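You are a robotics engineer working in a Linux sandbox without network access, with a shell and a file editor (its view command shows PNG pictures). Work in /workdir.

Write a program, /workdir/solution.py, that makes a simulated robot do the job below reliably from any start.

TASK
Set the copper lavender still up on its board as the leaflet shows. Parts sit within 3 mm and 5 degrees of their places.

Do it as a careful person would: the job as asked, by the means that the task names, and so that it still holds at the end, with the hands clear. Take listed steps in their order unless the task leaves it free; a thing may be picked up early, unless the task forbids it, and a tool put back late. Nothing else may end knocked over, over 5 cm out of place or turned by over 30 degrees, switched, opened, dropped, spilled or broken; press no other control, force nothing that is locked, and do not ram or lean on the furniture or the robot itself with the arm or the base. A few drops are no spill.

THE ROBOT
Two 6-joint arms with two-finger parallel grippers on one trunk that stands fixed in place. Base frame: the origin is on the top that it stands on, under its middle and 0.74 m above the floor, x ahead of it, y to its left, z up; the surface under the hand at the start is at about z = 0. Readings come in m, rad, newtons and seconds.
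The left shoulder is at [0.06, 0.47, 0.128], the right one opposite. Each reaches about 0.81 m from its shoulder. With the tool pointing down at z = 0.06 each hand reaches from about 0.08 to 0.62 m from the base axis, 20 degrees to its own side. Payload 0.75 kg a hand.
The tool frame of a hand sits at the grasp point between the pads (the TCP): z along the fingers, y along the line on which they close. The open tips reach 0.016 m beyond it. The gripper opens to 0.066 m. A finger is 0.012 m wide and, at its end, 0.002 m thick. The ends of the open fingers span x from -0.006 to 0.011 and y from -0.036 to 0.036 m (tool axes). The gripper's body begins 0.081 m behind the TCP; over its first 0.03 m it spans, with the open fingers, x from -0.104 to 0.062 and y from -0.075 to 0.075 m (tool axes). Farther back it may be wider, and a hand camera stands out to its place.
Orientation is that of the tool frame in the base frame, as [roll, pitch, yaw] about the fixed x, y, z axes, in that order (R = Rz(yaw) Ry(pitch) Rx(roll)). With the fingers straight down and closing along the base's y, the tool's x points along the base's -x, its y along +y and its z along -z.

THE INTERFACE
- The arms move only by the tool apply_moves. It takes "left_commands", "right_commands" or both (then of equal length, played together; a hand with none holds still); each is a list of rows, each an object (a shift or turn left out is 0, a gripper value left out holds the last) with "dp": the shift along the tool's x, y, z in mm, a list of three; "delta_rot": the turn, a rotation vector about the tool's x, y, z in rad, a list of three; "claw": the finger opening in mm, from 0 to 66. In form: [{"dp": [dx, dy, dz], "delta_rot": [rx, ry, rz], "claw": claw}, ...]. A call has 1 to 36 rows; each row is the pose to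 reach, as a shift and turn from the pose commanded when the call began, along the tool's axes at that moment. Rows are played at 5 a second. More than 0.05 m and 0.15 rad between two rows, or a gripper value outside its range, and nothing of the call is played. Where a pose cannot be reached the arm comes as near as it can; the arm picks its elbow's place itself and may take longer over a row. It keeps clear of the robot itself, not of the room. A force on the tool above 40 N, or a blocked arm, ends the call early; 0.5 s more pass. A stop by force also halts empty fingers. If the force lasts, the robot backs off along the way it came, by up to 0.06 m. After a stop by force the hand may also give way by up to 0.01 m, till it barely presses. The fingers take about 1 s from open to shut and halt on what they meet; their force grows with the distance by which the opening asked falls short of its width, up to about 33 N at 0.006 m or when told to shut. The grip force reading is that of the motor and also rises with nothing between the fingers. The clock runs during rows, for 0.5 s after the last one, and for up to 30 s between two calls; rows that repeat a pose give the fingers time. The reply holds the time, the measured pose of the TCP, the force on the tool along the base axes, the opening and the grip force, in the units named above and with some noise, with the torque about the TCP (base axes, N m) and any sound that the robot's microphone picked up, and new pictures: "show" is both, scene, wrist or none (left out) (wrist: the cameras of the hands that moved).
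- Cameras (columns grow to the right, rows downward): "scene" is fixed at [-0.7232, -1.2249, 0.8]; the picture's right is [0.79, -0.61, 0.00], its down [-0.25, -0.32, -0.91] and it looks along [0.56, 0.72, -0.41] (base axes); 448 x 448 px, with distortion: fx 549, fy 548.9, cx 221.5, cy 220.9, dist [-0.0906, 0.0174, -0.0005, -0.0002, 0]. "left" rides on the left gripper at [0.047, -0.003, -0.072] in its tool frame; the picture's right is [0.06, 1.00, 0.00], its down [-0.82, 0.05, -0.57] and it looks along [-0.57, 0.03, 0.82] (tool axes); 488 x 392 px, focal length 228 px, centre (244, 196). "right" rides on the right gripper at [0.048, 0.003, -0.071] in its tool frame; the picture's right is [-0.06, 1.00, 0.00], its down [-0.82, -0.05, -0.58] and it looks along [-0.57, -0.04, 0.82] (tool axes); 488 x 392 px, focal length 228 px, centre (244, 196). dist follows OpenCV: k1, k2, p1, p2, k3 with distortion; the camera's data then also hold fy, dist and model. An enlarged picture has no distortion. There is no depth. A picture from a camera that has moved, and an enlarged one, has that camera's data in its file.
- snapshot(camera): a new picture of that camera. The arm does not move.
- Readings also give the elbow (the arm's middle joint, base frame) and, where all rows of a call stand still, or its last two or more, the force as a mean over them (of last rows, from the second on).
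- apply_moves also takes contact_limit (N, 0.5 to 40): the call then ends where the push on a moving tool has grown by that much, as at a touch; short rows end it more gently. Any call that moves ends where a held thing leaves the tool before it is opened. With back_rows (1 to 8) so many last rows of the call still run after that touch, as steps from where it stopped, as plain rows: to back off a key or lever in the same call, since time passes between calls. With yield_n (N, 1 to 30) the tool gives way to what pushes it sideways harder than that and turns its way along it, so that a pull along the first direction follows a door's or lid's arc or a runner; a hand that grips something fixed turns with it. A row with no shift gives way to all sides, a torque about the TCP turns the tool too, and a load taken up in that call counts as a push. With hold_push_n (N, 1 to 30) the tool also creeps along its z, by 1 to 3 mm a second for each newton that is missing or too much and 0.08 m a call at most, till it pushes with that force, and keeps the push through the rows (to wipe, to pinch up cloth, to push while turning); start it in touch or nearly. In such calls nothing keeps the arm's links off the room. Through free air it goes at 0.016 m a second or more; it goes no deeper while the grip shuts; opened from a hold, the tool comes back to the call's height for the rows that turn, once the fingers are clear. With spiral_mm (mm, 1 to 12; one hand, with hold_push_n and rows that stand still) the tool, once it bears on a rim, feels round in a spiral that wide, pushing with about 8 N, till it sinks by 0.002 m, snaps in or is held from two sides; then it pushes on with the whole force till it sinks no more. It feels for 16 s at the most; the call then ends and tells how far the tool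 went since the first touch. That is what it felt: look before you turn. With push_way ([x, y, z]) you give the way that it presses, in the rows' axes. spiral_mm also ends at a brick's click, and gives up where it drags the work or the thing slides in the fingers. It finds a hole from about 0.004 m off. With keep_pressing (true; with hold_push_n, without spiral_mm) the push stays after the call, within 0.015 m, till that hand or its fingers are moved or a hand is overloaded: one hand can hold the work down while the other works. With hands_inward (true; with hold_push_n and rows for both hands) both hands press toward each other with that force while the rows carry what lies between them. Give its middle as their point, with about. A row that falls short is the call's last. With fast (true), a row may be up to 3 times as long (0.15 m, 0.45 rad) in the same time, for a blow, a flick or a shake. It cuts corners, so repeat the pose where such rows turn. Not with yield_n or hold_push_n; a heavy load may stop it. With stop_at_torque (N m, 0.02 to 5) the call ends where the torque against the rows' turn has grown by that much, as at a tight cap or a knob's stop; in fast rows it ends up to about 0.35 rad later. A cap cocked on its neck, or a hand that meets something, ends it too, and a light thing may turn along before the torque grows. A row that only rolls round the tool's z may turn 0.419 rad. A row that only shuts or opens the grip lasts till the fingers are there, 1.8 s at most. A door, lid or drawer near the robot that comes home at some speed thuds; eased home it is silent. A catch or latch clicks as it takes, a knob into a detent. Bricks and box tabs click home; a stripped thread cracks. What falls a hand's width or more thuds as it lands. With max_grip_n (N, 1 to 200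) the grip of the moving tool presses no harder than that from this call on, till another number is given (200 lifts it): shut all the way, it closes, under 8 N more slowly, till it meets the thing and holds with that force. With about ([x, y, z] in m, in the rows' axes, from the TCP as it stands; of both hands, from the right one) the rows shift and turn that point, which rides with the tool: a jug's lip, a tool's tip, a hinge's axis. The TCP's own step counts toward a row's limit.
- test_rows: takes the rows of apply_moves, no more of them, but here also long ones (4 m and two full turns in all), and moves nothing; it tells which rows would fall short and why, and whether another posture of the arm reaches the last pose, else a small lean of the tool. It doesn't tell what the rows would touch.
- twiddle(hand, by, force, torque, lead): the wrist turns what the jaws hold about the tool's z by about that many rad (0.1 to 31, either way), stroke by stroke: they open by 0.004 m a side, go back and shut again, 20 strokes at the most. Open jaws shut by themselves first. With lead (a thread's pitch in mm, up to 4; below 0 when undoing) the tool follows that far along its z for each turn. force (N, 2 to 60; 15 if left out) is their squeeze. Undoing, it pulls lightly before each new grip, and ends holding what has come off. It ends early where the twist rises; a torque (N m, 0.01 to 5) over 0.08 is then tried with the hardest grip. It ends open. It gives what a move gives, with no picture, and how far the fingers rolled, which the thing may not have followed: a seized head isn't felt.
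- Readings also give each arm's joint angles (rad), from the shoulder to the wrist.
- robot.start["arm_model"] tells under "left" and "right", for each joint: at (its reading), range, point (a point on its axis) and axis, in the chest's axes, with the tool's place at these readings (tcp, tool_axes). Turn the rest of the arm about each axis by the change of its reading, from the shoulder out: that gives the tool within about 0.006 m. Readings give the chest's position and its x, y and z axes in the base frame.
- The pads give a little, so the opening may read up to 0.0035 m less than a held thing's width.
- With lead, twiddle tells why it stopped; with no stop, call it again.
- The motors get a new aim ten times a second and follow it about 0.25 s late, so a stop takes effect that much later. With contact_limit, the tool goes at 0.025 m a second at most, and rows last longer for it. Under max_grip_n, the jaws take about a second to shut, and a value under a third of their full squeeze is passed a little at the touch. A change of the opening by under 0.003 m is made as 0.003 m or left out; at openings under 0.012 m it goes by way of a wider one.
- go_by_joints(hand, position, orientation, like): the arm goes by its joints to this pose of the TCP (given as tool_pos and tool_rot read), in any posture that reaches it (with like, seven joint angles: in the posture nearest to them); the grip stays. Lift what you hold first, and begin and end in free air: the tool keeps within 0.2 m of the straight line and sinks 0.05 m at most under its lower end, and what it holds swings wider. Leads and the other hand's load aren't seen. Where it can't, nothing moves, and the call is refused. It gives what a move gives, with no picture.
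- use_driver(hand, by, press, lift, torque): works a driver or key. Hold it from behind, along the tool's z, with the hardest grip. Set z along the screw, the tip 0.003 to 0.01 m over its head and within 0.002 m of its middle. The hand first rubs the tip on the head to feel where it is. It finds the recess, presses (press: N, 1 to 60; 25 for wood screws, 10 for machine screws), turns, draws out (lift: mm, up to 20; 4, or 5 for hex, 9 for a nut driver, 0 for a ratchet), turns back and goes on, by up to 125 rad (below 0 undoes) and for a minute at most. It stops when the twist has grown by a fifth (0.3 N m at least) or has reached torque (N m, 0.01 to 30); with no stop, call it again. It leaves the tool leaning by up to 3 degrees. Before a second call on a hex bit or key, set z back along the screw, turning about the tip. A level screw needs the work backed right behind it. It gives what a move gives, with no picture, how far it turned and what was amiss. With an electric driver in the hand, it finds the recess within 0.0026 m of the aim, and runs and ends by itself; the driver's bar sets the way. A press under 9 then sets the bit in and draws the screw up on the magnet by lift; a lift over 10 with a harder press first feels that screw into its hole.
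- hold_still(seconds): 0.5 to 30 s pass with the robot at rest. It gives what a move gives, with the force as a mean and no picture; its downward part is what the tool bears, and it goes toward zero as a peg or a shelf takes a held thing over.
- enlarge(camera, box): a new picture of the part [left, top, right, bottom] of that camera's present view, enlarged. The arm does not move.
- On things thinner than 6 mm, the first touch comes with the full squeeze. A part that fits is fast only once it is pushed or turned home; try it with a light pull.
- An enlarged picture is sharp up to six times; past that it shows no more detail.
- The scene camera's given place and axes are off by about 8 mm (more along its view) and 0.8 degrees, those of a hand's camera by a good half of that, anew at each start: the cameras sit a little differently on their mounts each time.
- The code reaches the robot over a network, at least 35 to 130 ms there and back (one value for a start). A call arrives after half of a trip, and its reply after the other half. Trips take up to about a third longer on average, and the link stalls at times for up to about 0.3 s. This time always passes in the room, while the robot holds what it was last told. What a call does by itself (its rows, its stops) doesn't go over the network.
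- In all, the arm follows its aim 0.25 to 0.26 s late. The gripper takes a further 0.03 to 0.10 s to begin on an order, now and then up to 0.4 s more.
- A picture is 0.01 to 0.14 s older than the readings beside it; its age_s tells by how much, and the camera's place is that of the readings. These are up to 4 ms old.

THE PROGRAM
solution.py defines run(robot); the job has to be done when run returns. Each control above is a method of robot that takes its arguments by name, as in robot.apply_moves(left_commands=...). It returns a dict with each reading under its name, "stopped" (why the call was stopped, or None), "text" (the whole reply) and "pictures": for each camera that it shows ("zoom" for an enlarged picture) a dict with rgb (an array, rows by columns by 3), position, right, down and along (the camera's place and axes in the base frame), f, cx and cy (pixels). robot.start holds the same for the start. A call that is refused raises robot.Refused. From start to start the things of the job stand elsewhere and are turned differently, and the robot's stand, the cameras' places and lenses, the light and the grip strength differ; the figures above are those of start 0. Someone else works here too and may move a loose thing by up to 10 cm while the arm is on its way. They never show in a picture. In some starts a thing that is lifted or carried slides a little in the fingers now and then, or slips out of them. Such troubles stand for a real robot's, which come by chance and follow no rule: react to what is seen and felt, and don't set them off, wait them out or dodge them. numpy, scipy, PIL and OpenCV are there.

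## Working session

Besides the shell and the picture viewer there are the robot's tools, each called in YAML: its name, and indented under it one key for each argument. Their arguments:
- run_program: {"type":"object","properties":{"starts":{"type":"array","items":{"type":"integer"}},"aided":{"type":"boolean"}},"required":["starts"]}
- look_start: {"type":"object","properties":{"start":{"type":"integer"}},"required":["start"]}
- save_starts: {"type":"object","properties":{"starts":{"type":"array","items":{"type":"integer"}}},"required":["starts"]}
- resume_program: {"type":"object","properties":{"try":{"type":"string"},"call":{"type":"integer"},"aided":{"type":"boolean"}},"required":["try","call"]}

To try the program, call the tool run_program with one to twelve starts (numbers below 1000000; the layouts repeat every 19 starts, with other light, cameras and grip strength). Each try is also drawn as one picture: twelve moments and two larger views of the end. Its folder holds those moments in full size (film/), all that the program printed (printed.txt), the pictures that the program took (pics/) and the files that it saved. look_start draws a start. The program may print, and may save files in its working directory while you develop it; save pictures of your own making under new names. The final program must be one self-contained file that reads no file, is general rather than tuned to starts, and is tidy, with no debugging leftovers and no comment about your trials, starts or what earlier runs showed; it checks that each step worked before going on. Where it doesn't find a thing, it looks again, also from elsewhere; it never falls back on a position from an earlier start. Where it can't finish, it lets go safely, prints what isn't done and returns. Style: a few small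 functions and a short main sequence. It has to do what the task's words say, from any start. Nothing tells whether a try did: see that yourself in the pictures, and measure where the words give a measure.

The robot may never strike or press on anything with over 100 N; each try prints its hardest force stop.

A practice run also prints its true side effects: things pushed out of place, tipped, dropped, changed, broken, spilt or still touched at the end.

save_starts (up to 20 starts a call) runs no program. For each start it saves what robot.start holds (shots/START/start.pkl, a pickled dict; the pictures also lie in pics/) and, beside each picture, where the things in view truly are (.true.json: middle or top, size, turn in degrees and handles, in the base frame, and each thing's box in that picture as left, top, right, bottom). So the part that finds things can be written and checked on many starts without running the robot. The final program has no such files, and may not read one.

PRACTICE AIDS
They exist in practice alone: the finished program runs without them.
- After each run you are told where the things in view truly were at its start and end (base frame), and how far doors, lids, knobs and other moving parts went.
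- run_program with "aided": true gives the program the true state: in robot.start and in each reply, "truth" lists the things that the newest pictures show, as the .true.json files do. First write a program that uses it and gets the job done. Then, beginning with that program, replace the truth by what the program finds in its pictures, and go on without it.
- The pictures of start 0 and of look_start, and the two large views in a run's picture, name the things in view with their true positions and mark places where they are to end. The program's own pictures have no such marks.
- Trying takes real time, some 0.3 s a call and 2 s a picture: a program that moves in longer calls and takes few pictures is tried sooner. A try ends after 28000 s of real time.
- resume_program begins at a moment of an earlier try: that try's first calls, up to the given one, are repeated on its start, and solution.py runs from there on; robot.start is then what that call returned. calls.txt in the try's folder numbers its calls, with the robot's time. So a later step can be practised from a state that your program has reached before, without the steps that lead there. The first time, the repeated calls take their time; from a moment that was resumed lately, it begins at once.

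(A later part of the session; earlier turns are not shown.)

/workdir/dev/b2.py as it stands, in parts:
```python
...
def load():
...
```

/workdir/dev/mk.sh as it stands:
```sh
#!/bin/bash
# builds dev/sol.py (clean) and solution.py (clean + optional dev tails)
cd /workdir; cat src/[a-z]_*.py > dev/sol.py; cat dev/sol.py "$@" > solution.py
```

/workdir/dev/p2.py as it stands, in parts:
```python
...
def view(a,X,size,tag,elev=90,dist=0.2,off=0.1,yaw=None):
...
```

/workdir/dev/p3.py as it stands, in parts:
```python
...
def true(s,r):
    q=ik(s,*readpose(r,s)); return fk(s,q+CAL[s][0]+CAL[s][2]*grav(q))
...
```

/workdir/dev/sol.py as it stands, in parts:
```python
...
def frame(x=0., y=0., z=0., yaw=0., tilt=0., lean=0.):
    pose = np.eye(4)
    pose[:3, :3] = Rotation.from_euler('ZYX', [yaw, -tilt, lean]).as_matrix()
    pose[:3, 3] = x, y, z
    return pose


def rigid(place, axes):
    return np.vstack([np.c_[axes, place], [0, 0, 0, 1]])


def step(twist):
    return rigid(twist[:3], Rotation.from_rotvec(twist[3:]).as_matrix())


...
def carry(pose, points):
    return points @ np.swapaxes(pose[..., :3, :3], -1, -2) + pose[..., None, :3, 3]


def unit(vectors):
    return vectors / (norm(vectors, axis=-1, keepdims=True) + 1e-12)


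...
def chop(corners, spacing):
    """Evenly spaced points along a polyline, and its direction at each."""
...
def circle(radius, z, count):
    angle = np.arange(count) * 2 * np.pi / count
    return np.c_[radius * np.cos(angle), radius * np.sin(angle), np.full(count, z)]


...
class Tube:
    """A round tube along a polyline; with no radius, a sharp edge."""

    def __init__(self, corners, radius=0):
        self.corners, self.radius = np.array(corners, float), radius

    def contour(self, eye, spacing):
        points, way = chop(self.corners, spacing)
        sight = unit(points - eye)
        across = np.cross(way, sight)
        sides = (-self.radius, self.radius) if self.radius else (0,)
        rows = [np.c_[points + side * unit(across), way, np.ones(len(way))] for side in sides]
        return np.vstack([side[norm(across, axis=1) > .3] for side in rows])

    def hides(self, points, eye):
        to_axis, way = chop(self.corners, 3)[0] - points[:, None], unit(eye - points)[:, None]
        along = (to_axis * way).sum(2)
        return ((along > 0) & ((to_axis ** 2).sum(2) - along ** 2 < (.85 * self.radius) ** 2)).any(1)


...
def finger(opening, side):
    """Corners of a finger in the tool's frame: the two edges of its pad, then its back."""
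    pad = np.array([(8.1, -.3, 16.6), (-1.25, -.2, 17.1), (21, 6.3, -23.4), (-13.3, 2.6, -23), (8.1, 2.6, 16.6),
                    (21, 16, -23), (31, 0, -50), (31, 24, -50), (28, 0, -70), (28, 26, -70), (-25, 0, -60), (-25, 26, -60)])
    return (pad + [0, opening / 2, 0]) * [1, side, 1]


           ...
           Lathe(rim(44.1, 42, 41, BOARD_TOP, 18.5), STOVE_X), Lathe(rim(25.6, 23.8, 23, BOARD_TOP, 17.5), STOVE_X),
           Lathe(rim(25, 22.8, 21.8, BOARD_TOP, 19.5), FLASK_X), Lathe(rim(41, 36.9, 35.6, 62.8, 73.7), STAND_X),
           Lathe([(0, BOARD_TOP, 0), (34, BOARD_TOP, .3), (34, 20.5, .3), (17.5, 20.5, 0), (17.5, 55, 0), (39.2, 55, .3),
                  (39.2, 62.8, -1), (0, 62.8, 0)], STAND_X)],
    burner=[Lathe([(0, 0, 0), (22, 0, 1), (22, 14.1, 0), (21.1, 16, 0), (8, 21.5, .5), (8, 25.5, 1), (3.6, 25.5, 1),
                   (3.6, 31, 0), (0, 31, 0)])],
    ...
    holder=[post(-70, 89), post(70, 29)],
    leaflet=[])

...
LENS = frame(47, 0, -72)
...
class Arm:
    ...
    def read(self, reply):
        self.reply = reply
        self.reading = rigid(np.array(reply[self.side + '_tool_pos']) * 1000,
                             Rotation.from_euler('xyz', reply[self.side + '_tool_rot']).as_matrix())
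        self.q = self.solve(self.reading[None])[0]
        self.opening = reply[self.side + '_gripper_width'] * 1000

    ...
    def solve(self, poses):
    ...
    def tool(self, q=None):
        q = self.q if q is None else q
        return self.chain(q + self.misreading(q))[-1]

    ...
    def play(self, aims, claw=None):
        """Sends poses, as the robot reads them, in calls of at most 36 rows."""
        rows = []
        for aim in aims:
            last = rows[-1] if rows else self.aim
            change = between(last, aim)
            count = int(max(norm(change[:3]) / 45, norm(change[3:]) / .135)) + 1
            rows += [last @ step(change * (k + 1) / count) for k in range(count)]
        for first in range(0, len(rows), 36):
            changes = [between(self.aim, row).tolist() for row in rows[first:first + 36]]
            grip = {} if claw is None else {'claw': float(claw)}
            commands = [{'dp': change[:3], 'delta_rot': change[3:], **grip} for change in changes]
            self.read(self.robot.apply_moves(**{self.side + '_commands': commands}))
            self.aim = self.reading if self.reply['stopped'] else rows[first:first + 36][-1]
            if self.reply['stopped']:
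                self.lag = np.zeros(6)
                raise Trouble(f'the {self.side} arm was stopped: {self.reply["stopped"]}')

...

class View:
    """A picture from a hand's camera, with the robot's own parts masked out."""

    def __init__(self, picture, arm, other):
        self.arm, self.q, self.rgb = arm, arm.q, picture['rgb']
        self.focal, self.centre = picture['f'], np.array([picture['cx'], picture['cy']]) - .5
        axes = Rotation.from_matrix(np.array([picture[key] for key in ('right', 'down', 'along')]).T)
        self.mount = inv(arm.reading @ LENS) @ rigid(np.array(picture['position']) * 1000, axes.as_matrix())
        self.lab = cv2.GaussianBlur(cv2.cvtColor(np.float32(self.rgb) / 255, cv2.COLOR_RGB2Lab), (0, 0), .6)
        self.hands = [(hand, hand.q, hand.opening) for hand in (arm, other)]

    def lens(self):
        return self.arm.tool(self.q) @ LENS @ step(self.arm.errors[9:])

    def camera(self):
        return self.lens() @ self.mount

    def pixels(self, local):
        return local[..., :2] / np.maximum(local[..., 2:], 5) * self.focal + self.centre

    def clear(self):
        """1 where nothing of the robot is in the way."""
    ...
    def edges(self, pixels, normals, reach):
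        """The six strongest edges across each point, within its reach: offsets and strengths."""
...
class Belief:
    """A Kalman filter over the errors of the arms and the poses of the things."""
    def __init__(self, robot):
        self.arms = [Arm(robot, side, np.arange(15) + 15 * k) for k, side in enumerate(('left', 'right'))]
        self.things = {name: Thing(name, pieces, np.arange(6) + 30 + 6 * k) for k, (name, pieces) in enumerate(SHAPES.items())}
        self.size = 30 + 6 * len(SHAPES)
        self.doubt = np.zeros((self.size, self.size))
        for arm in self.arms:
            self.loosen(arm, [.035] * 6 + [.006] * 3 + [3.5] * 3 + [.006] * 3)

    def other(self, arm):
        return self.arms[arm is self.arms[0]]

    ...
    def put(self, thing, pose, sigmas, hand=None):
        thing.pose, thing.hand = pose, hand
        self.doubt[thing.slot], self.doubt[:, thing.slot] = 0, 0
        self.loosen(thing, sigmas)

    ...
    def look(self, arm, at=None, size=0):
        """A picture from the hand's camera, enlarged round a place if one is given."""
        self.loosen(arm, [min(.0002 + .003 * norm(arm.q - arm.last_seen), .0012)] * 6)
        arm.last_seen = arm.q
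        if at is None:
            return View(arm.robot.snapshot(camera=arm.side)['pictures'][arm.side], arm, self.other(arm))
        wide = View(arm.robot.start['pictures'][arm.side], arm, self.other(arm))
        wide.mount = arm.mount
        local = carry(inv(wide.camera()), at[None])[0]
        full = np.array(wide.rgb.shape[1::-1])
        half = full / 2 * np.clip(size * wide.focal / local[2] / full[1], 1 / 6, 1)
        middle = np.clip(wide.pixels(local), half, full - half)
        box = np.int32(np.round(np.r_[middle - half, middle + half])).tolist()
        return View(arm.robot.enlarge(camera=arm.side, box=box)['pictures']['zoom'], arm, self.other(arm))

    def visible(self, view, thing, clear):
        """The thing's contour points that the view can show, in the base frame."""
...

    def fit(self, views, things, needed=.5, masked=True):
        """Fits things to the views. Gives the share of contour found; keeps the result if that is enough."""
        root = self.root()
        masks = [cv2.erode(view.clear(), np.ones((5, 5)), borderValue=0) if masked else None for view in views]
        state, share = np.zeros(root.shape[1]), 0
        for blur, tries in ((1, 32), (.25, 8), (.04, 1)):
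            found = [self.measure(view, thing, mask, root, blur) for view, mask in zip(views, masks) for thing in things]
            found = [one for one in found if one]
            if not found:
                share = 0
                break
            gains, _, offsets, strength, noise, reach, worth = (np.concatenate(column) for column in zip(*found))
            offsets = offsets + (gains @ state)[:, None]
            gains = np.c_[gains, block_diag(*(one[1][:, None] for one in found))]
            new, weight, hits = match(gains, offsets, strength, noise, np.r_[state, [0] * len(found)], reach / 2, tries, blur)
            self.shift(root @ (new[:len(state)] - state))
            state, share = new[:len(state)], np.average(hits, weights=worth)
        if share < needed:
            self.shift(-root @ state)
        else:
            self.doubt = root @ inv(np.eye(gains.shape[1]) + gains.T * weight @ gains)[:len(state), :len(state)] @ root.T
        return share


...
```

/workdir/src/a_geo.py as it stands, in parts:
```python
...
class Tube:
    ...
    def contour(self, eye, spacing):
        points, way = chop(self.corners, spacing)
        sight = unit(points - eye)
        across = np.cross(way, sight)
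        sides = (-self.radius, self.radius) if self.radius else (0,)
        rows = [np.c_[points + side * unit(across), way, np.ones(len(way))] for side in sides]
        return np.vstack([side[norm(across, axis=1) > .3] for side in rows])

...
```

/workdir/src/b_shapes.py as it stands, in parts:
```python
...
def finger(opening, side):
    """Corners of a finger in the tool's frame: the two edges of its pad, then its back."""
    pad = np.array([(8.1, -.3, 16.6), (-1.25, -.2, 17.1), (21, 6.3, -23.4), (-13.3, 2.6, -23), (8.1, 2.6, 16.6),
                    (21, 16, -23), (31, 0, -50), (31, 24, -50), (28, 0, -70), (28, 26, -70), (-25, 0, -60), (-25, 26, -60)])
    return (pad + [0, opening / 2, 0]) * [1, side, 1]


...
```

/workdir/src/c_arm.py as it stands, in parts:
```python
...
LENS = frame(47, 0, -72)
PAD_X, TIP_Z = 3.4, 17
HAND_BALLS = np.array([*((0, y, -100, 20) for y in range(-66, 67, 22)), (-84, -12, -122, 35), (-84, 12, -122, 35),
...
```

```bash
cd /workdir; python3 - <<'EOF'
import re
s=open('src/a_geo.py').read()
s=s.replace("""    def __init__(self, corners, radius=0):
        self.corners, self.radius = np.array(corners, float), radius""","""    def __init__(self, corners, radius=0, weight=1):
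        self.corners, self.radius, self.weight = np.array(corners, float), radius, weight""")
s=s.replace("rows = [np.c_[points + side * unit(across), way, np.ones(len(way))] for side in sides]","rows = [np.c_[points + side * unit(across), way, np.full(len(way), self.weight)] for side in sides]")
s=s.replace("""        to_axis, way = chop(self.corners, 3)[0]""","""        if not self.radius:
            return np.zeros(len(points), bool)
        to_axis, way = chop(self.corners, 3)[0]""")
open('src/a_geo.py','w').write(s)
s=open('src/b_shapes.py').read()
s=s.replace("""STAND_X)],
    burner""","""STAND_X),
           Tube([(-160, -60, 13.5), (160, -60, 13.5), (160, 60, 13.5), (-160, 60, 13.5), (-160, -60, 13.5)], weight=.2)],
    burner""").replace("leaflet=[])","leaflet=[], fingers=[])")
open('src/b_shapes.py','w').write(s)
s=open('src/d_see.py').read()
s=s.replace("""        axes = Rotation.from_matrix(np.array([picture[key] for key in ('right', 'down', 'along')]).T)
        self.mount = inv(arm.reading @ LENS) @ rigid(np.array(picture['position']) * 1000, axes.as_matrix())
""","""        self.mount = inv(arm.reading @ LENS) @ camera_pose(picture)
""")
s=s.replace("""class View:""","""def camera_pose(picture):
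    axes = Rotation.from_matrix(np.array([picture[key] for key in ('right', 'down', 'along')]).T)
    return rigid(np.array(picture['position']) * 1000, axes.as_matrix())


class View:""")
s=s.replace("""        wide = View(arm.robot.start['pictures'][arm.side], arm, self.other(arm))
        wide.mount = arm.mount
        local = carry(inv(wide.camera()), at[None])[0]
""","""        wide = self.first_views[arm]
        local = carry(inv(wide.camera(arm.q)), at[None])[0]
""")
s=s.replace("""    def lens(self):
        return self.arm.tool(self.q) @ LENS @ step(self.arm.errors[9:])

    def camera(self):
        return self.lens() @ self.mount
""","""    def lens(self, q=None):
        return self.arm.tool(self.q if q is None else q) @ LENS @ step(self.arm.errors[9:])

    def camera(self, q=None):
        return self.lens(q) @ self.mount
""")
s=s.replace("""        self.doubt = np.zeros((self.size, self.size))
""","""        self.doubt = np.zeros((self.size, self.size))
        self.first_views = {arm: View(robot.start['pictures'][arm.side], arm, self.other(arm)) for arm in self.arms}
""")
s=s.replace("for blur, tries in ((1, 32), (.25, 8), (.04, 1)):","for blur, tries in ((1, tries), (.25, 8), (.04, 1)):").replace("needed=.5, masked=True):","needed=.5, masked=True, tries=32):")
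open('src/d_see.py','w').write(s)
EOF
cat > src/f_find.py <<'EOF'


# ------------------------------------------------------------------------------------- finding

def sight_fingers(world, view):
    """Finds out from the edges of its own fingers how a camera sits on the hand."""
    fingers = world.things['fingers']
    corners = [finger(view.hands[0][2], side) for side in (-1, 1)]
    fingers.pieces = [Tube(one[pair]) for one in corners for pair in ([0, 1], [4, 2], [1, 3])]
    world.put(fingers, np.eye(4), [.1] * 3 + [.001] * 3, view.arm)
    share = world.fit([view], [fingers], masked=False, tries=100)
    fingers.pose = fingers.hand = None
    return share
EOF
cat > dev/rp.py <<'EOF'
import sys,pickle,json,glob,time; sys.path.insert(0,'/workdir/dev')
import sol
from sol import *
np.set_printoptions(precision=2,suppress=True,linewidth=200)
class Fake:
    def __init__(s,d): s.start=d['start']
    def snapshot(s,**k): return s.out
    enlarge=snapshot
def rdir(k): return sorted(glob.glob(f'/workdir/runs/*_start{k}/rec.pkl'))[-1] if isinstance(k,int) else k
def replay(k):
    d=pickle.load(open(rdir(k),'rb')); r=Fake(d); W=Belief(r)
    def gen():
        for n,kw,o in d['log']:
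            if n=='apply_moves':
                for a in W.arms:
                    if a.side+'_commands' in kw: a.read(o)
            elif n=='snapshot':
                r.out=o; yield W.look(W.arms[kw['camera']=='right'])
    return W,gen()
def truth(k):
    T=json.load(open(f'/workdir/shots/{k%19}/pics/000_scene.true.json'))['things']
    for c in('left','right'): T+=json.load(open(f'/workdir/shots/{k%19}/pics/000_{c}.true.json'))['things']
    o={}
    for t in T:
        n=t['name'].split()[-1]; P=frame(t['centre'][0]*1000,t['centre'][1]*1000,0,np.radians(t['yaw']))
        o[n]=P@frame(-20.5) if n=='cooler' else P
    return o
def overlay(W,v,things=None,sc=2,masked=True):
    m=v.clear(); im=v.rgb[:,:,::-1].copy(); im[(m>0)&(cv2.erode(m,np.ones((3,3)))==0)]=(0,255,0)
    im=cv2.resize(im,None,fx=sc,fy=sc,interpolation=cv2.INTER_CUBIC)
    for t in things or W.things.values():
        if t.pose is None or not t.pieces: continue
        rows=W.visible(v,t,m if masked else None)
        for u in (v.pixels(carry(inv(v.camera()),rows[:,:3]))+.5)*sc-.5:
            if abs(u).max()<5000: cv2.circle(im,(int(u[0]*16),int(u[1]*16)),int(8+4*sc),(255,255,0),-1,cv2.LINE_AA,4)
    return im
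def sheet(ims,n,name='a'):
    ims=list(ims)
    while len(ims)%n: ims.append(ims[0]*0)
    cv2.imwrite(f'/workdir/view/{name}.png',np.vstack([np.hstack(ims[i:i+n]) for i in range(0,len(ims),n)]))
STARTS=[19,20,21,22,23,24,25,27,30,32]
EOF
dev/mk.sh; cat > dev/t1.py <<'EOF'
from rp import *
ims=[]
for k in STARTS:
    W,g=replay(k); out=[]
    for i,v in enumerate(g):
        if i%10<2:
            sh=sight_fingers(W,v); out.append((round(sh,2),(v.arm.errors[9:]*[1,1,1,1e3,1e3,1e3]).round(1).tolist()))
            if k==19 and i<2:
                f=W.things['fingers']; f.pose,f.hand=np.eye(4),v.arm; ims.append(overlay(W,v,[f],1.7,False)); f.pose=f.hand=None
    print(k,*out)
sheet(ims,2)
EOF
time python3 dev/t1.py
```

```text
19 (np.float64(0.99), [-1.3, -2.9, -0.8, 2.2, -19.8, -6.6]) (np.float64(0.94), [-1.9, -4.0, -0.4, -6.9, -15.9, -11.1]) (np.float64(1.0), [0.1, -2.2, 3.9, 5.3, -14.8, -4.0]) (np.float64(0.96), [-0.7, -2.0, 3.9, 4.4, -8.9, -3.6])
20 (np.float64(0.95), [-2.4, -6.8, 4.1, 5.0, -14.4, -1.8]) (np.float64(0.89), [-2.6, -6.8, 4.6, 3.6, -15.4, -2.1]) (np.float64(1.0), [1.8, -4.9, -0.5, 4.0, -11.4, 7.2]) (np.float64(0.96), [0.6, -4.9, -0.3, 6.0, -5.1, 7.2])
21 (np.float64(1.0), [4.7, -2.7, -0.8, 3.2, -10.9, -3.4]) (np.float64(0.86), [3.7, -3.5, -0.3, -3.9, -4.9, -7.4]) (np.float64(1.0), [7.6, 2.0, -7.3, -9.4, -5.4, 4.8]) (np.float64(0.93), [6.5, 2.6, -6.9, -3.7, 0.3, 7.7])
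22 (np.float64(0.99), [-3.3, -1.5, 5.5, 1.1, -18.1, -4.4]) (np.float64(0.9), [-3.9, -1.9, 5.6, -4.6, -13.5, -6.2]) (np.float64(1.0), [2.9, 0.4, 7.3, 1.1, 9.1, -2.4]) (np.float64(0.72), [2.3, 0.8, 7.6, 4.3, 11.3, -0.4])
23 (np.float64(1.0), [5.0, -4.7, 1.6, 9.9, 0.6, -6.3]) (np.float64(0.86), [4.2, -5.6, 1.6, 1.8, 7.3, -10.8]) (np.float64(1.0), [-3.1, -1.8, 8.8, 4.1, -20.0, 5.5]) (np.float64(0.87), [-4.0, -1.6, 9.1, 6.5, -15.3, 6.3])
24 (np.float64(0.97), [1.8, 1.3, -1.6, -0.2, -8.9, -10.6]) (np.float64(0.93), [0.8, 1.9, -1.4, 3.5, -3.3, -8.0]) (np.float64(1.0), [-2.8, -1.7, 13.2, 4.4, -17.4, -4.5]) (np.float64(0.8), [-3.5, -1.6, 13.4, 5.6, -14.5, -4.2])
25 (np.float64(0.98), [-0.8, -0.6, 3.0, -3.1, -14.8, -8.0]) (np.float64(0.87), [-1.6, -1.0, 3.1, -7.5, -9.8, -9.9]) (np.float64(1.0), [1.6, 4.7, 3.2, -6.0, -11.7, -1.0]) (np.float64(0.89), [0.9, 5.3, 3.4, 0.5, -6.6, 1.9])
27 (np.float64(0.88), [-5.9, 3.1, 4.4, 0.3, -5.3, -0.5]) (np.float64(0.93), [-6.0, 2.9, 4.7, -4.3, -6.2, -1.8]) (np.float64(1.0), [-0.8, -3.8, 0.5, -1.0, -17.8, 5.8]) (np.float64(0.92), [-1.6, -3.4, 0.9, 2.5, -14.3, 7.2])
30 (np.float64(1.0), [1.7, 3.0, -3.3, -2.6, -10.0, -4.6]) (np.float64(0.86), [0.5, 2.7, -2.9, -7.2, -6.1, -6.0]) (np.float64(1.0), [2.9, 2.2, -1.9, -5.1, -6.4, 2.4]) (np.float64(0.93), [2.1, 2.7, -1.7, -0.3, -1.4, 4.6])
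32 (np.float64(0.96), [-1.6, -4.3, -2.5, 1.1, -19.1, -2.4]) (np.float64(0.91), [-1.9, -5.2, -2.2, -7.5, -17.4, -5.6]) (np.float64(1.0), [0.1, -2.4, -0.3, 6.5, -17.9, -4.0]) (np.float64(0.91), [-0.6, -2.7, 0.0, 4.3, -14.1, -5.2])
real	0m1.739s
user	0m3.212s
sys	0m0.084s
```

View /workdir/view/a.png

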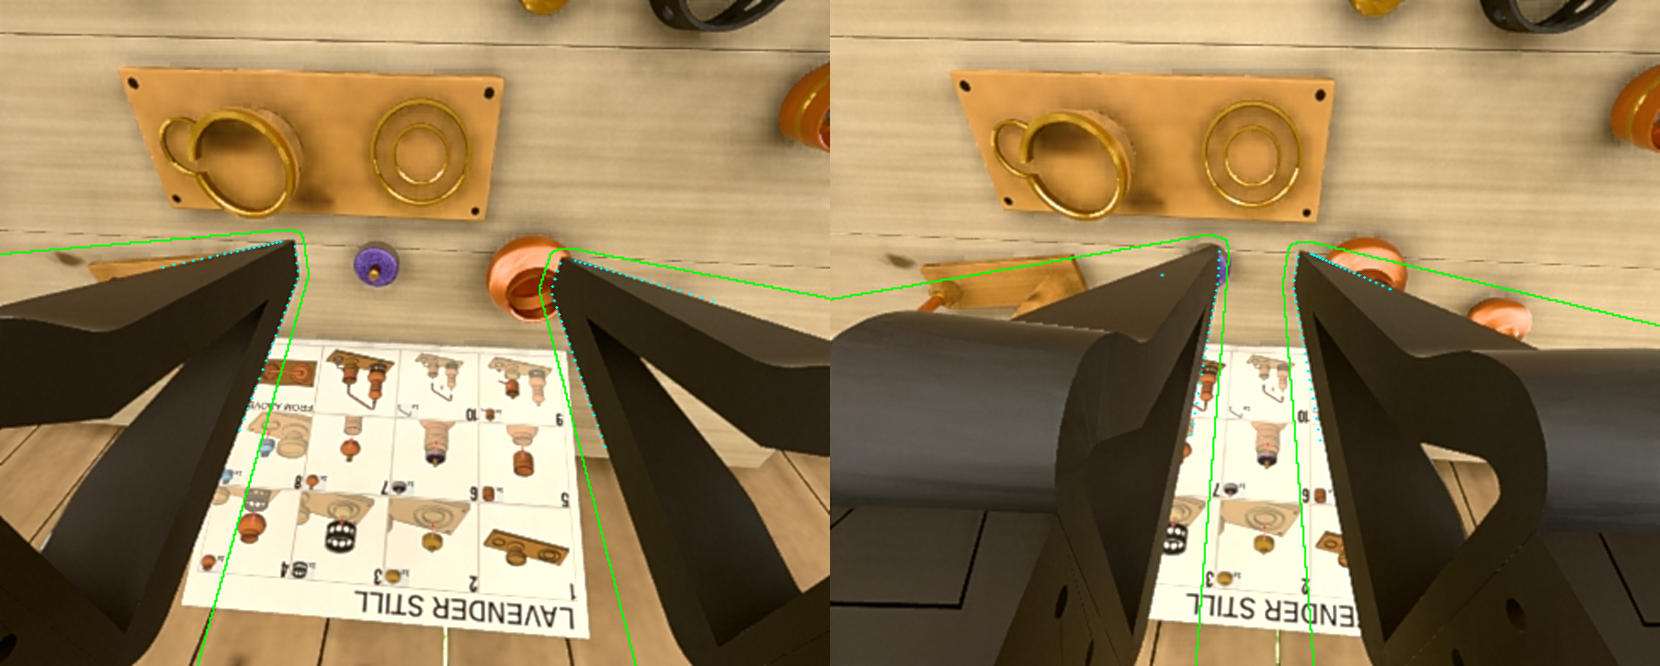

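```bash
cd /workdir; cat > dev/f2.py <<'EOF'
from rp import *
from scipy.optimize import least_squares
G=[]
for k in STARTS:
    W,g=replay(k); V=list(g)
    for a,i in zip(W.arms,(0,10)):
        sight_fingers(W,V[i]); sight_fingers(W,V[i+1]); G.append(([V[i],V[i+1]],a.errors[9:].copy()))
M=np.array([m for _,m in G])
# A tip near, B tip far, C top of upper silhouette start, slopes
f=np.array([8.1,-.3,16.6, -1.25,-.2,17.1, 2.9, .32,.09, -.3,.07])
def pts(f,w):
    A,B=f[:3],f[3:6]; t=np.linspace(3,44,16)[:,None]; u=np.linspace(.15,.85,5)[:,None]
    d1=np.array([f[7],f[8],-1]); d2=np.array([f[9],f[10],-1])
    P=np.vstack([A+[0,f[6],0]+t*d1,A+u*(B-A),B+t*1.45*d2])+[0,w/2,0]; T=np.vstack([np.tile(-d1,(16,1)),np.tile(B-A,(5,1)),np.tile(d2,(16,1))])
    return np.vstack([P,P*[1,-1,1]]),np.vstack([T,-T*[1,-1,1]])
def prj(v,m,P): return v.pixels(carry(inv(LENS@step(m)@v.mount),P))
for sg in(6,5,4,3,2,1.5,1,1):
    obs=[]
    for i,(g,_) in enumerate(G):
        for v in g:
            w=v.hands[0][2]; P,T=pts(f,w); uv=prj(v,M[i],P); n=unit(prj(v,M[i],P+.01*T)-uv)[:,::-1]*[1,-1]
            off,st=v.edges(uv,n,np.full(len(uv),2.5*sg)); s=st**3*np.exp(-.5*(off/sg)**2); k=s.argmax(1); o=off[np.arange(len(k)),k]
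            obs.append((i,v,w,uv+n*o[:,None],n,np.minimum(s.max(1),1)**.5))
    def res(x):
        m=x[11:].reshape(-1,6)
        return np.r_[np.concatenate([((prj(v,m[i],pts(x[:11],w)[0])-e)*n).sum(1)*wt/0.4 for i,v,w,e,n,wt in obs]),(m/[3.5,3.5,3.5,.006,.006,.006]).ravel()*.7]
    sp=np.zeros((74*len(obs)+M.size,11+M.size)); sp[:74*len(obs),:11]=1
    for j,o in enumerate(obs): sp[74*j:74*j+74,11+6*o[0]:17+6*o[0]]=1
    sp[74*len(obs):,11:]=np.eye(M.size)
    x=np.r_[f,M.ravel()]
    from scipy.optimize._numdiff import approx_derivative
    for it in range(3):
        r=res(x); J=approx_derivative(res,x,method='2-point',abs_step=1e-5,sparsity=sp).toarray(); w=np.r_[1/(1+(r[:74*len(obs)]/(2*sg))**2),np.ones(M.size)]
        x=x-np.linalg.solve(J.T*w@J,J.T@(w*r))
    f=x[:11]; M=x[11:].reshape(-1,6); r=res(x)[:74*len(obs)].reshape(-1,74)*.4
    print(f,np.median(abs(r)))
print(M.mean(0)*[1,1,1,1e3,1e3,1e3],M.std(0)*[1,1,1,1e3,1e3,1e3]); print(np.median(r[0::2],0)[:37]); print(np.median(r[1::2],0)[:37])
print([round(v.hands[0][2],1) for g,_ in G[:4] for v in g])
pickle.dump(M,open('dev/mounts.pkl','wb'))
EOF
time python3 dev/f2.py
```

```text
[ 8.28 -0.57 15.97 -1.3  -0.01 18.08  2.66  0.29  0.16 -0.32  0.07] 1.4364682070790171
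[ 8.67 -0.46 16.09 -1.76  0.17 18.65  1.88  0.24  0.27 -0.34  0.07] 0.9485346529942957
[ 8.58 -0.33 16.46 -1.72  0.14 18.29  1.35  0.2   0.38 -0.36  0.08] 0.5697194712719744
[ 8.4  -0.1  17.11 -1.48 -0.   17.81  1.17  0.18  0.44 -0.38  0.09] 0.37810605843062417
[ 8.3  -0.07 17.25 -1.43 -0.08 17.51  1.38  0.18  0.45 -0.39  0.1 ] 0.27505502621875066
[ 8.32 -0.09 17.22 -1.48 -0.08 17.46  1.42  0.18  0.45 -0.39  0.1 ] 0.23715953480047455
[ 8.24 -0.09 17.23 -1.53 -0.09 17.44  1.66  0.18  0.45 -0.39  0.1 ] 0.1926072653904743
[ 8.19 -0.07 17.29 -1.57 -0.09 17.49  1.71  0.18  0.45 -0.39  0.1 ] 0.18023888415410727
[ 0.   -1.14 -0.    0.76 -0.03 -7.38] [ 2.95  2.71  7.3  16.55 31.94 15.63]
[ 0.1   0.07  0.08  0.16  0.06  0.02 -0.01 -0.01 -0.05 -0.06 -0.02 -0.   -0.02  0.   -0.02 -0.   -0.03 -0.01 -0.   -0.02  0.04  0.12  0.02  0.01  0.03  0.01  0.   -0.02  0.    0.01  0.   -0.01  0.
 -0.01  0.12  0.04  0.  ]
[ 0.11  0.03  0.    0.    0.   -0.    0.   -0.    0.01  0.01 -0.    0.    0.    0.    0.    0.01  0.17  0.03  0.02  0.07  0.07 -0.04 -0.01 -0.07 -0.04  0.01 -0.   -0.02 -0.01 -0.01  0.02  0.03  0.02
  0.11 -0.01  0.   -0.  ]
[66.0, 19.8, 66.0, 20.5, 66.0, 20.3, 66.0, 19.5]
real	0m3.120s
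user	0m5.833s
sys	0m0.160s
```

```bash
cd /workdir; python3 - <<'EOF'
s=open('dev/f2.py').read()
s=s.replace("M=np.array([m for _,m in G])","M=np.array([np.r_[m,0,0,0] for _,m in G])")
s=s.replace("step(m)@","step(m[:6])@").replace("reshape(-1,6)","reshape(-1,9)").replace("11+6*o[0]:17+6*o[0]","11+9*o[0]:20+9*o[0]")
s=s.replace("pts(x[:11],w)[0])-e)*n).sum(1)*wt/0.4","pts(x[:11],w+m[i,6+(w<40)])[0])-e)*n).sum(1)*wt/1.0+m[i,8]*wt")
s=s.replace("(m/[3.5,3.5,3.5,.006,.006,.006]).ravel()*.7","(m/[3.5,3.5,3.5,.005,.005,.005,.2,.4,.2]).ravel()").replace("(2*sg))**2","(.7*sg))**2").replace("reshape(-1,74)*.4","reshape(-1,74)")
s=s.replace("[1,1,1,1e3,1e3,1e3]","[1,1,1,1e3,1e3,1e3,1,1,1]").replace("f=np.array([8.1,-.3,16.6, -1.25,-.2,17.1, 2.9, .32,.09, -.3,.07])","f=np.array([8.2,-.07,17.3,-1.57,-.09,17.5,1.7,.18,.45,-.39,.1])")
s=s.replace("pickle.dump(M","print(np.abs(r).mean(1)); print(M*[1,1,1,1e3,1e3,1e3,1,1,1]); pickle.dump(M")
open('dev/f2.py','w').write(s)
EOF
time python3 dev/f2.py | tail -32
```

```text
[ 8.12 -0.16 17.29 -1.64 -0.17 17.4   1.44  0.19  0.45 -0.37  0.1 ] 0.25310506518222065
[ 8.09 -0.12 17.21 -1.75 -0.13 17.34  1.45  0.19  0.45 -0.37  0.1 ] 0.223978797322606
[ 8.   -0.03 17.26 -1.88 -0.07 17.28  1.45  0.19  0.45 -0.37  0.1 ] 0.18718529697097896
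[ 7.9   0.   17.26 -1.95 -0.04 17.32  1.62  0.2   0.44 -0.37  0.1 ] 0.16619592759111007
[ 0.   -1.06 -0.    0.2   0.   -1.64  0.   -0.    0.  ] [3.28 2.62 5.79 4.61 3.34 5.85 0.04 0.2  0.04]
[ 0.04  0.06  0.01  0.01 -0.01  0.    0.03  0.   -0.01 -0.01  0.   -0.01 -0.02 -0.   -0.02  0.01  0.   -0.    0.02 -0.02 -0.    0.02  0.02  0.03 -0.01  0.02  0.03  0.    0.03  0.02  0.02 -0.01 -0.07
  0.04  0.05  0.09 -0.  ]
[ 0.03 -0.06  0.02 -0.01 -0.    0.02  0.01  0.    0.01  0.01  0.    0.   -0.01 -0.01  0.   -0.07  0.01  0.    0.    0.    0.05 -0.01 -0.   -0.07  0.01 -0.   -0.02 -0.03 -0.06 -0.08 -0.12 -0.09 -0.08
  0.   -0.04 -0.01 -0.  ]
[66.0, 19.8, 66.0, 20.5, 66.0, 20.3, 66.0, 19.5]
[0.32 0.28 0.57 0.36 0.15 0.13 0.35 0.3  0.18 0.18 0.22 0.23 0.37 0.27 0.23 0.21 0.17 0.17 0.22 0.2  0.23 0.23 0.13 0.18 0.15 0.19 0.28 0.32 0.29 0.29 0.2  0.24 0.37 0.35 0.11 0.14 0.26 0.15 0.3
 0.43]
[[ -3.18  -3.78  -1.69  -4.92  -2.66  -7.7    0.02  -0.18  -0.03]
 [ -1.5   -1.28   3.65   9.93  -0.78   0.9    0.05  -0.34  -0.02]
 [  3.19  -3.33 -10.85   1.61   0.03   0.53  -0.07   0.01  -0.08]
 [  0.37  -5.5   -1.54   0.89   1.1    4.54  -0.02   0.12  -0.01]
 [  4.09  -3.11  -1.15  -2.2   -6.84  -1.54  -0.01   0.14   0.01]
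 [  7.2    1.89  -7.46  -7.16  -4.3    0.53  -0.07   0.21  -0.07]
 [ -3.51  -1.33   8.24  -2.51  -1.22   7.8    0.07  -0.18   0.08]
 [  2.4    0.18   7.41   1.19   9.63  -6.61   0.02  -0.04   0.01]
 [  4.75  -4.5    2.04   7.87  -0.49  -1.12   0.03  -0.19   0.01]
 [ -5.12  -1.91   7.4    4.25   1.29   4.04   0.03   0.05   0.02]
 [  0.68   1.59  -2.24   0.08   0.67  -6.82   0.    -0.1    0.05]
 [ -4.18  -1.9   12.44   3.07  -3.38  -6.79   0.07  -0.18   0.04]
 [ -2.34  -0.88   2.24  -6.96  -0.97  -6.87   0.02  -0.24  -0.04]
 [  2.96   2.41  -4.69   0.51  -1.   -17.71  -0.06   0.33  -0.06]
 [ -3.33   2.68   3.77  -6.15  -1.32   4.4    0.     0.2    0.04]
 [ -2.89  -3.92  -0.86  -1.78   2.59   5.56   0.01  -0.03   0.05]
 [  0.2    3.73  -4.55   0.63   2.03  -0.34  -0.04   0.25  -0.02]
 [  1.52   2.16  -2.62  -3.25   4.93  -0.89  -0.01  -0.14  -0.03]
 [  0.49  -1.9   -8.03   2.6   -0.57   0.5   -0.06   0.38   0.02]
 [ -1.81  -2.51  -1.52   6.25   1.24  -5.14   0.02  -0.1    0.06]]
real	0m3.230s
user	0m6.087s
sys	0m0.124s
```

```bash
cd /workdir; python3 - <<'EOF'
import re
s=open('src/b_shapes.py').read()
a=s.index("    pad = np.array("); b=s.index("    return (pad +")
s=s[:a]+"""    pad = np.array([(7.9, 0, 17.3), (-2, 0, 17.3), (7.9, 1.6, 17.3), (16.7, 21, -26.7), (-25.7, 6.4, -46.7),
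                    (24, 8, -45), (24, 30, -45), (22, 8, -72), (22, 32, -72), (-28, 8, -72), (-28, 32, -72)])
"""+s[b:]
s=s.replace("Corners of a finger in the tool's frame: the two edges of its pad, then its back.","Corners of a finger in the tool's frame, those of its tip first.")
open('src/b_shapes.py','w').write(s)
s=open('src/f_find.py').read().replace("([0, 1], [4, 2], [1, 3])","([0, 1], [2, 3], [1, 4])"); open('src/f_find.py','w').write(s)
s=open('src/a_geo.py').read().replace("norm(across, axis=1) > .3","norm(across, axis=1) > .25"); open('src/a_geo.py','w').write(s)
s=open('src/c_arm.py').read().replace("PAD_X, TIP_Z = 3.4, 17","PAD_X, TIP_Z = 3, 17"); open('src/c_arm.py','w').write(s)
EOF
dev/mk.sh; python3 dev/t1.py | sed 's/np.float64//g'; python3 dev/f2.py | tail -29 | head -9 | cut -c1-200
```

```text
19 ((1.0), [-3.2, -3.1, -1.6, -1.6, -2.8, -4.3]) ((0.99), [-3.1, -3.5, -1.6, -3.3, -3.3, -5.8]) ((1.0), [-1.6, -2.1, 3.2, 6.9, 0.5, -4.5]) ((1.0), [-1.3, -1.7, 3.2, 7.9, 0.3, -3.2])
20 ((0.98), [-4.2, -7.1, 3.3, 1.6, 2.6, -0.1]) ((1.0), [-4.3, -7.0, 3.4, 1.9, 2.8, -0.5]) ((1.0), [0.3, -4.7, -1.1, 5.2, 1.5, 8.7]) ((1.0), [0.2, -4.9, -0.9, 4.8, 1.1, 8.5])
21 ((0.99), [4.1, -2.9, -0.6, -0.9, -8.0, -0.5]) ((0.99), [4.0, -3.1, -0.4, -2.1, -8.4, -1.3]) ((1.0), [7.2, 2.2, -6.9, -6.0, -5.5, 2.6]) ((0.99), [7.1, 2.0, -6.8, -6.4, -5.9, 2.2])
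22 ((0.98), [-5.6, -1.6, 4.4, -1.4, 6.3, -2.4]) ((1.0), [-5.6, -1.5, 4.3, -1.5, 5.6, -2.5]) ((0.99), [2.3, 0.5, 7.8, 3.7, 10.8, -4.5]) ((1.0), [2.2, 0.4, 7.7, 2.3, 11.6, -4.8])
23 ((1.0), [4.8, -5.1, 2.2, 4.4, -1.3, -3.8]) ((0.99), [4.9, -4.8, 2.2, 6.6, -1.9, -3.0]) ((0.98), [-5.2, -1.5, 7.8, 6.7, 3.0, 6.2]) ((1.0), [-5.3, -1.6, 7.9, 6.6, 2.4, 6.5])
24 ((0.98), [0.5, 1.1, -1.9, -2.2, 1.1, -10.0]) ((1.0), [0.6, 1.2, -1.8, -2.7, 1.1, -10.3]) ((0.92), [-4.3, -1.6, 12.7, 5.0, -1.5, -5.1]) ((0.97), [-4.2, -1.7, 12.7, 4.3, -2.5, -5.1])
25 ((0.99), [-2.4, -0.9, 2.5, -6.8, -0.6, -7.4]) ((0.99), [-2.3, -1.1, 2.4, -8.4, -1.3, -8.2]) ((1.0), [0.5, 4.8, 3.0, -2.6, -2.7, -5.0]) ((0.98), [0.5, 4.7, 3.0, -3.2, -2.9, -4.9])
27 ((0.98), [-7.9, 3.2, 3.6, 0.9, 12.5, 0.4]) ((0.99), [-7.9, 3.4, 3.6, 0.3, 12.5, 0.4]) ((1.0), [-3.0, -3.9, -0.7, -1.5, 3.8, 5.6]) ((1.0), [-3.0, -3.9, -0.4, -1.8, 3.4, 6.0])
30 ((1.0), [0.1, 3.0, -4.0, -3.3, 4.5, -5.3]) ((1.0), [-0.2, 3.2, -3.8, -2.6, 4.1, -5.0]) ((0.99), [1.5, 2.4, -2.4, -2.3, 5.4, 0.3]) ((1.0), [1.5, 2.3, -2.5, -2.6, 6.0, 0.3])
32 ((0.99), [-4.3, -4.3, -3.9, -0.0, 7.8, 0.4]) ((0.99), [-4.3, -4.2, -3.8, 0.6, 8.8, 0.3]) ((1.0), [-2.0, -2.3, -1.4, 7.5, 1.9, -4.4]) ((1.0), [-1.9, -2.4, -1.1, 7.7, 2.3, -4.1])
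[ 8.17 -0.04 17.05 -1.7  -0.04 17.18  1.74  0.2   0.44 -0.37  0.1 ] 0.17985044196930028
[ 0.   -1.14 -0.    0.25 -0.   -2.34  0.   -0.    0.  ] [3.4  2.67 5.61 4.46 3.52 5.49 0.04 0.19 0.06]
[ 0.02  0.07  0.03  0.04 -0.01 -0.02  0.02  0.   -0.04 -0.01 -0.   -0.07 -0.06 -0.03 -0.05  0.    0.04  0.05  0.03  0.01  0.03 -0.    0.01  0.01 -0.    0.01  0.04  0.    0.03  0.01  0.02 -0.01 -0.03
  0.01  0.13  0.03  0.05]
[ 0.03 -0.06  0.02  0.    0.02  0.02  0.01  0.06  0.02  0.01 -0.    0.01  0.   -0.   -0.   -0.01  0.   -0.01  0.    0.    0.04 -0.01 -0.01 -0.07  0.02  0.01 -0.03 -0.06 -0.05 -0.11 -0.09 -0.03 -0.08
  0.   -0.03 -0.02  0.01]
[66.0, 19.8, 66.0, 20.5, 66.0, 20.3, 66.0, 19.5]
[0.33 0.29 0.58 0.34 0.41 0.22 0.34 0.29 0.18 0.17 0.21 0.23 0.27 0.23 0.23 0.2  0.19 0.43 0.21 0.2  0.24 0.23 0.13 0.18 0.15 0.19 0.26 0.31 0.28 0.29 0.21 0.24 0.37 0.35 0.11 0.14 0.29 0.3  0.3
 0.44]
```

View /workdir/view/a.png

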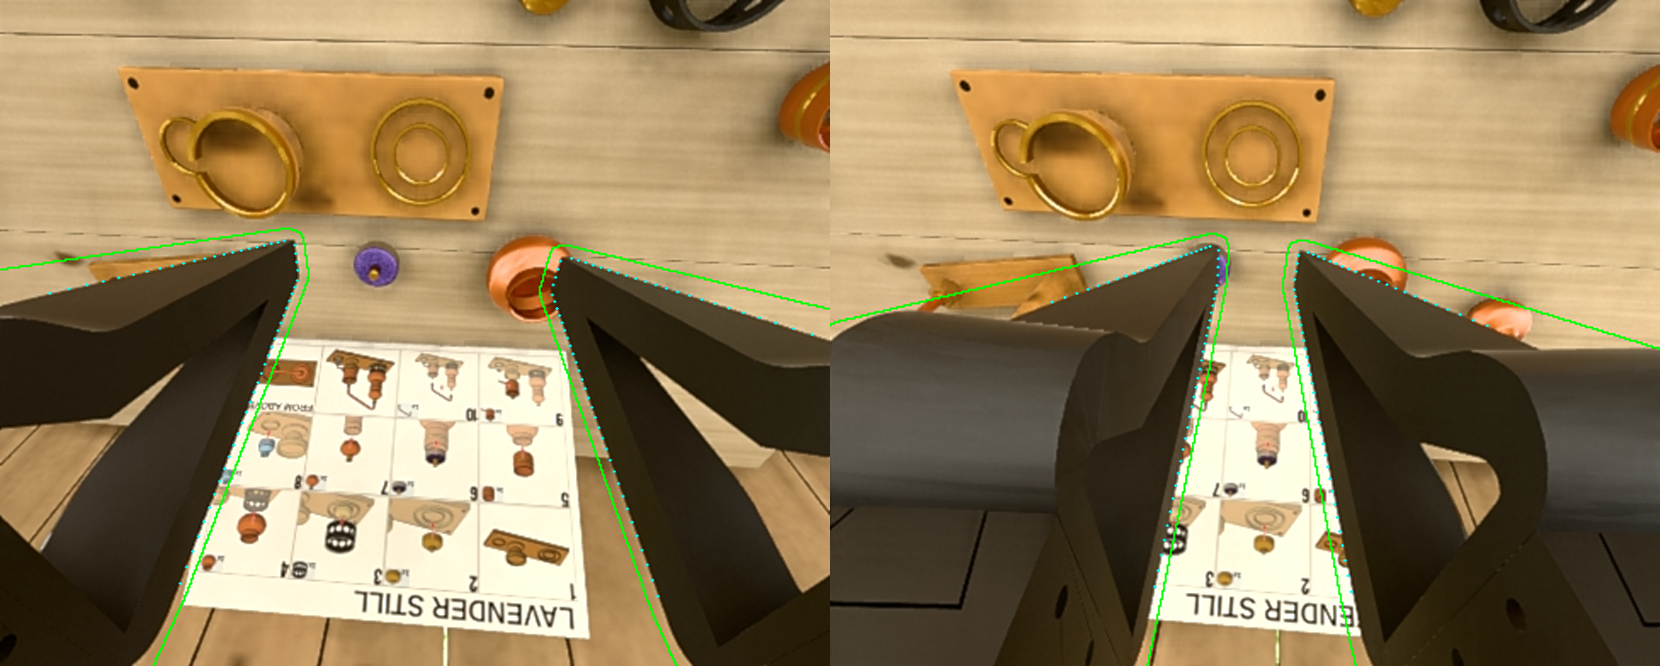

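```bash
cd /workdir; cat > dev/t2.py <<'EOF'
from rp import *
S=300; im=np.zeros((S*2,S*5,3),np.uint8)
for j,k in enumerate(STARTS):
    W,g=replay(k); V=list(g); T=truth(k); P=np.zeros((S,S,3),np.uint8)+30
    for i in(0,2,5,6,10,12,15,16):
        v=V[i]; lg=np.log(np.float32(cv2.blur(v.rgb,(2,2)))+8); m=v.clear()
        gx,gy=np.meshgrid(np.arange(50,600,8.),np.arange(-550,550,8.)); L=carry(inv(v.camera()),np.c_[gx.ravel(),gy.ravel(),0*gx.ravel()]); uv=np.float32(v.pixels(L))[None]
        ok=cv2.remap(m,uv,None,0)[0]>0; ref=np.median(cv2.remap(lg,uv,None,0)[0][ok],0)
        if i in(0,10): print(k,(np.exp(ref)-8).round(),end=' ')
        gx,gy=np.meshgrid(np.arange(50,650,4.),np.arange(-550,550,4.)); L=carry(inv(v.camera()),np.dstack([gx,gy,0*gx+15])); uv=np.float32(v.pixels(L))
        ok=cv2.remap(m,uv,None,0)>0; d=cv2.remap(lg,uv,None,0)[ok]-ref; c=cv2.remap(v.rgb,uv,None,0)[ok]
        a=d[:,0]-d[:,1]; b=d[:,1]-d[:,2]
        P[np.clip(S*.55-b*100,0,S-1).astype(int),np.clip(S*.4+a*150,0,S-1).astype(int)]=c[:,::-1]
    for t in np.arange(-1,1.6,.5): P[int(S*.55-t*100),::6]=255; P[::6,int(np.clip(S*.4+t*150,0,S-1))]=255
    im[j//5*S:j//5*S+S,j%5*S:j%5*S+S]=P; print()
cv2.imwrite('view/a.png',im)
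EOF
python3 dev/t2.py
```

```text
19 [200. 169. 124.] 19 [240. 199. 148.] 
20 [155. 128.  96.] 20 [141. 117.  88.] 
21 [146. 115.  79.] 21 [165. 127.  87.] 
22 [133. 117.  88.] 22 [160. 134.  99.] 
23 [141. 117.  92.] 23 [160. 132. 102.] 
24 [144. 119.  87.] 24 [147. 120.  85.] 
25 [151. 128.  98.] 25 [165. 138. 109.] 
27 [168. 137. 101.] 27 [145. 114.  80.] 
30 [175. 147. 108.] 30 [158. 134.  98.] 
32 [192. 156. 115.] 32 [175. 142. 106.] 
```

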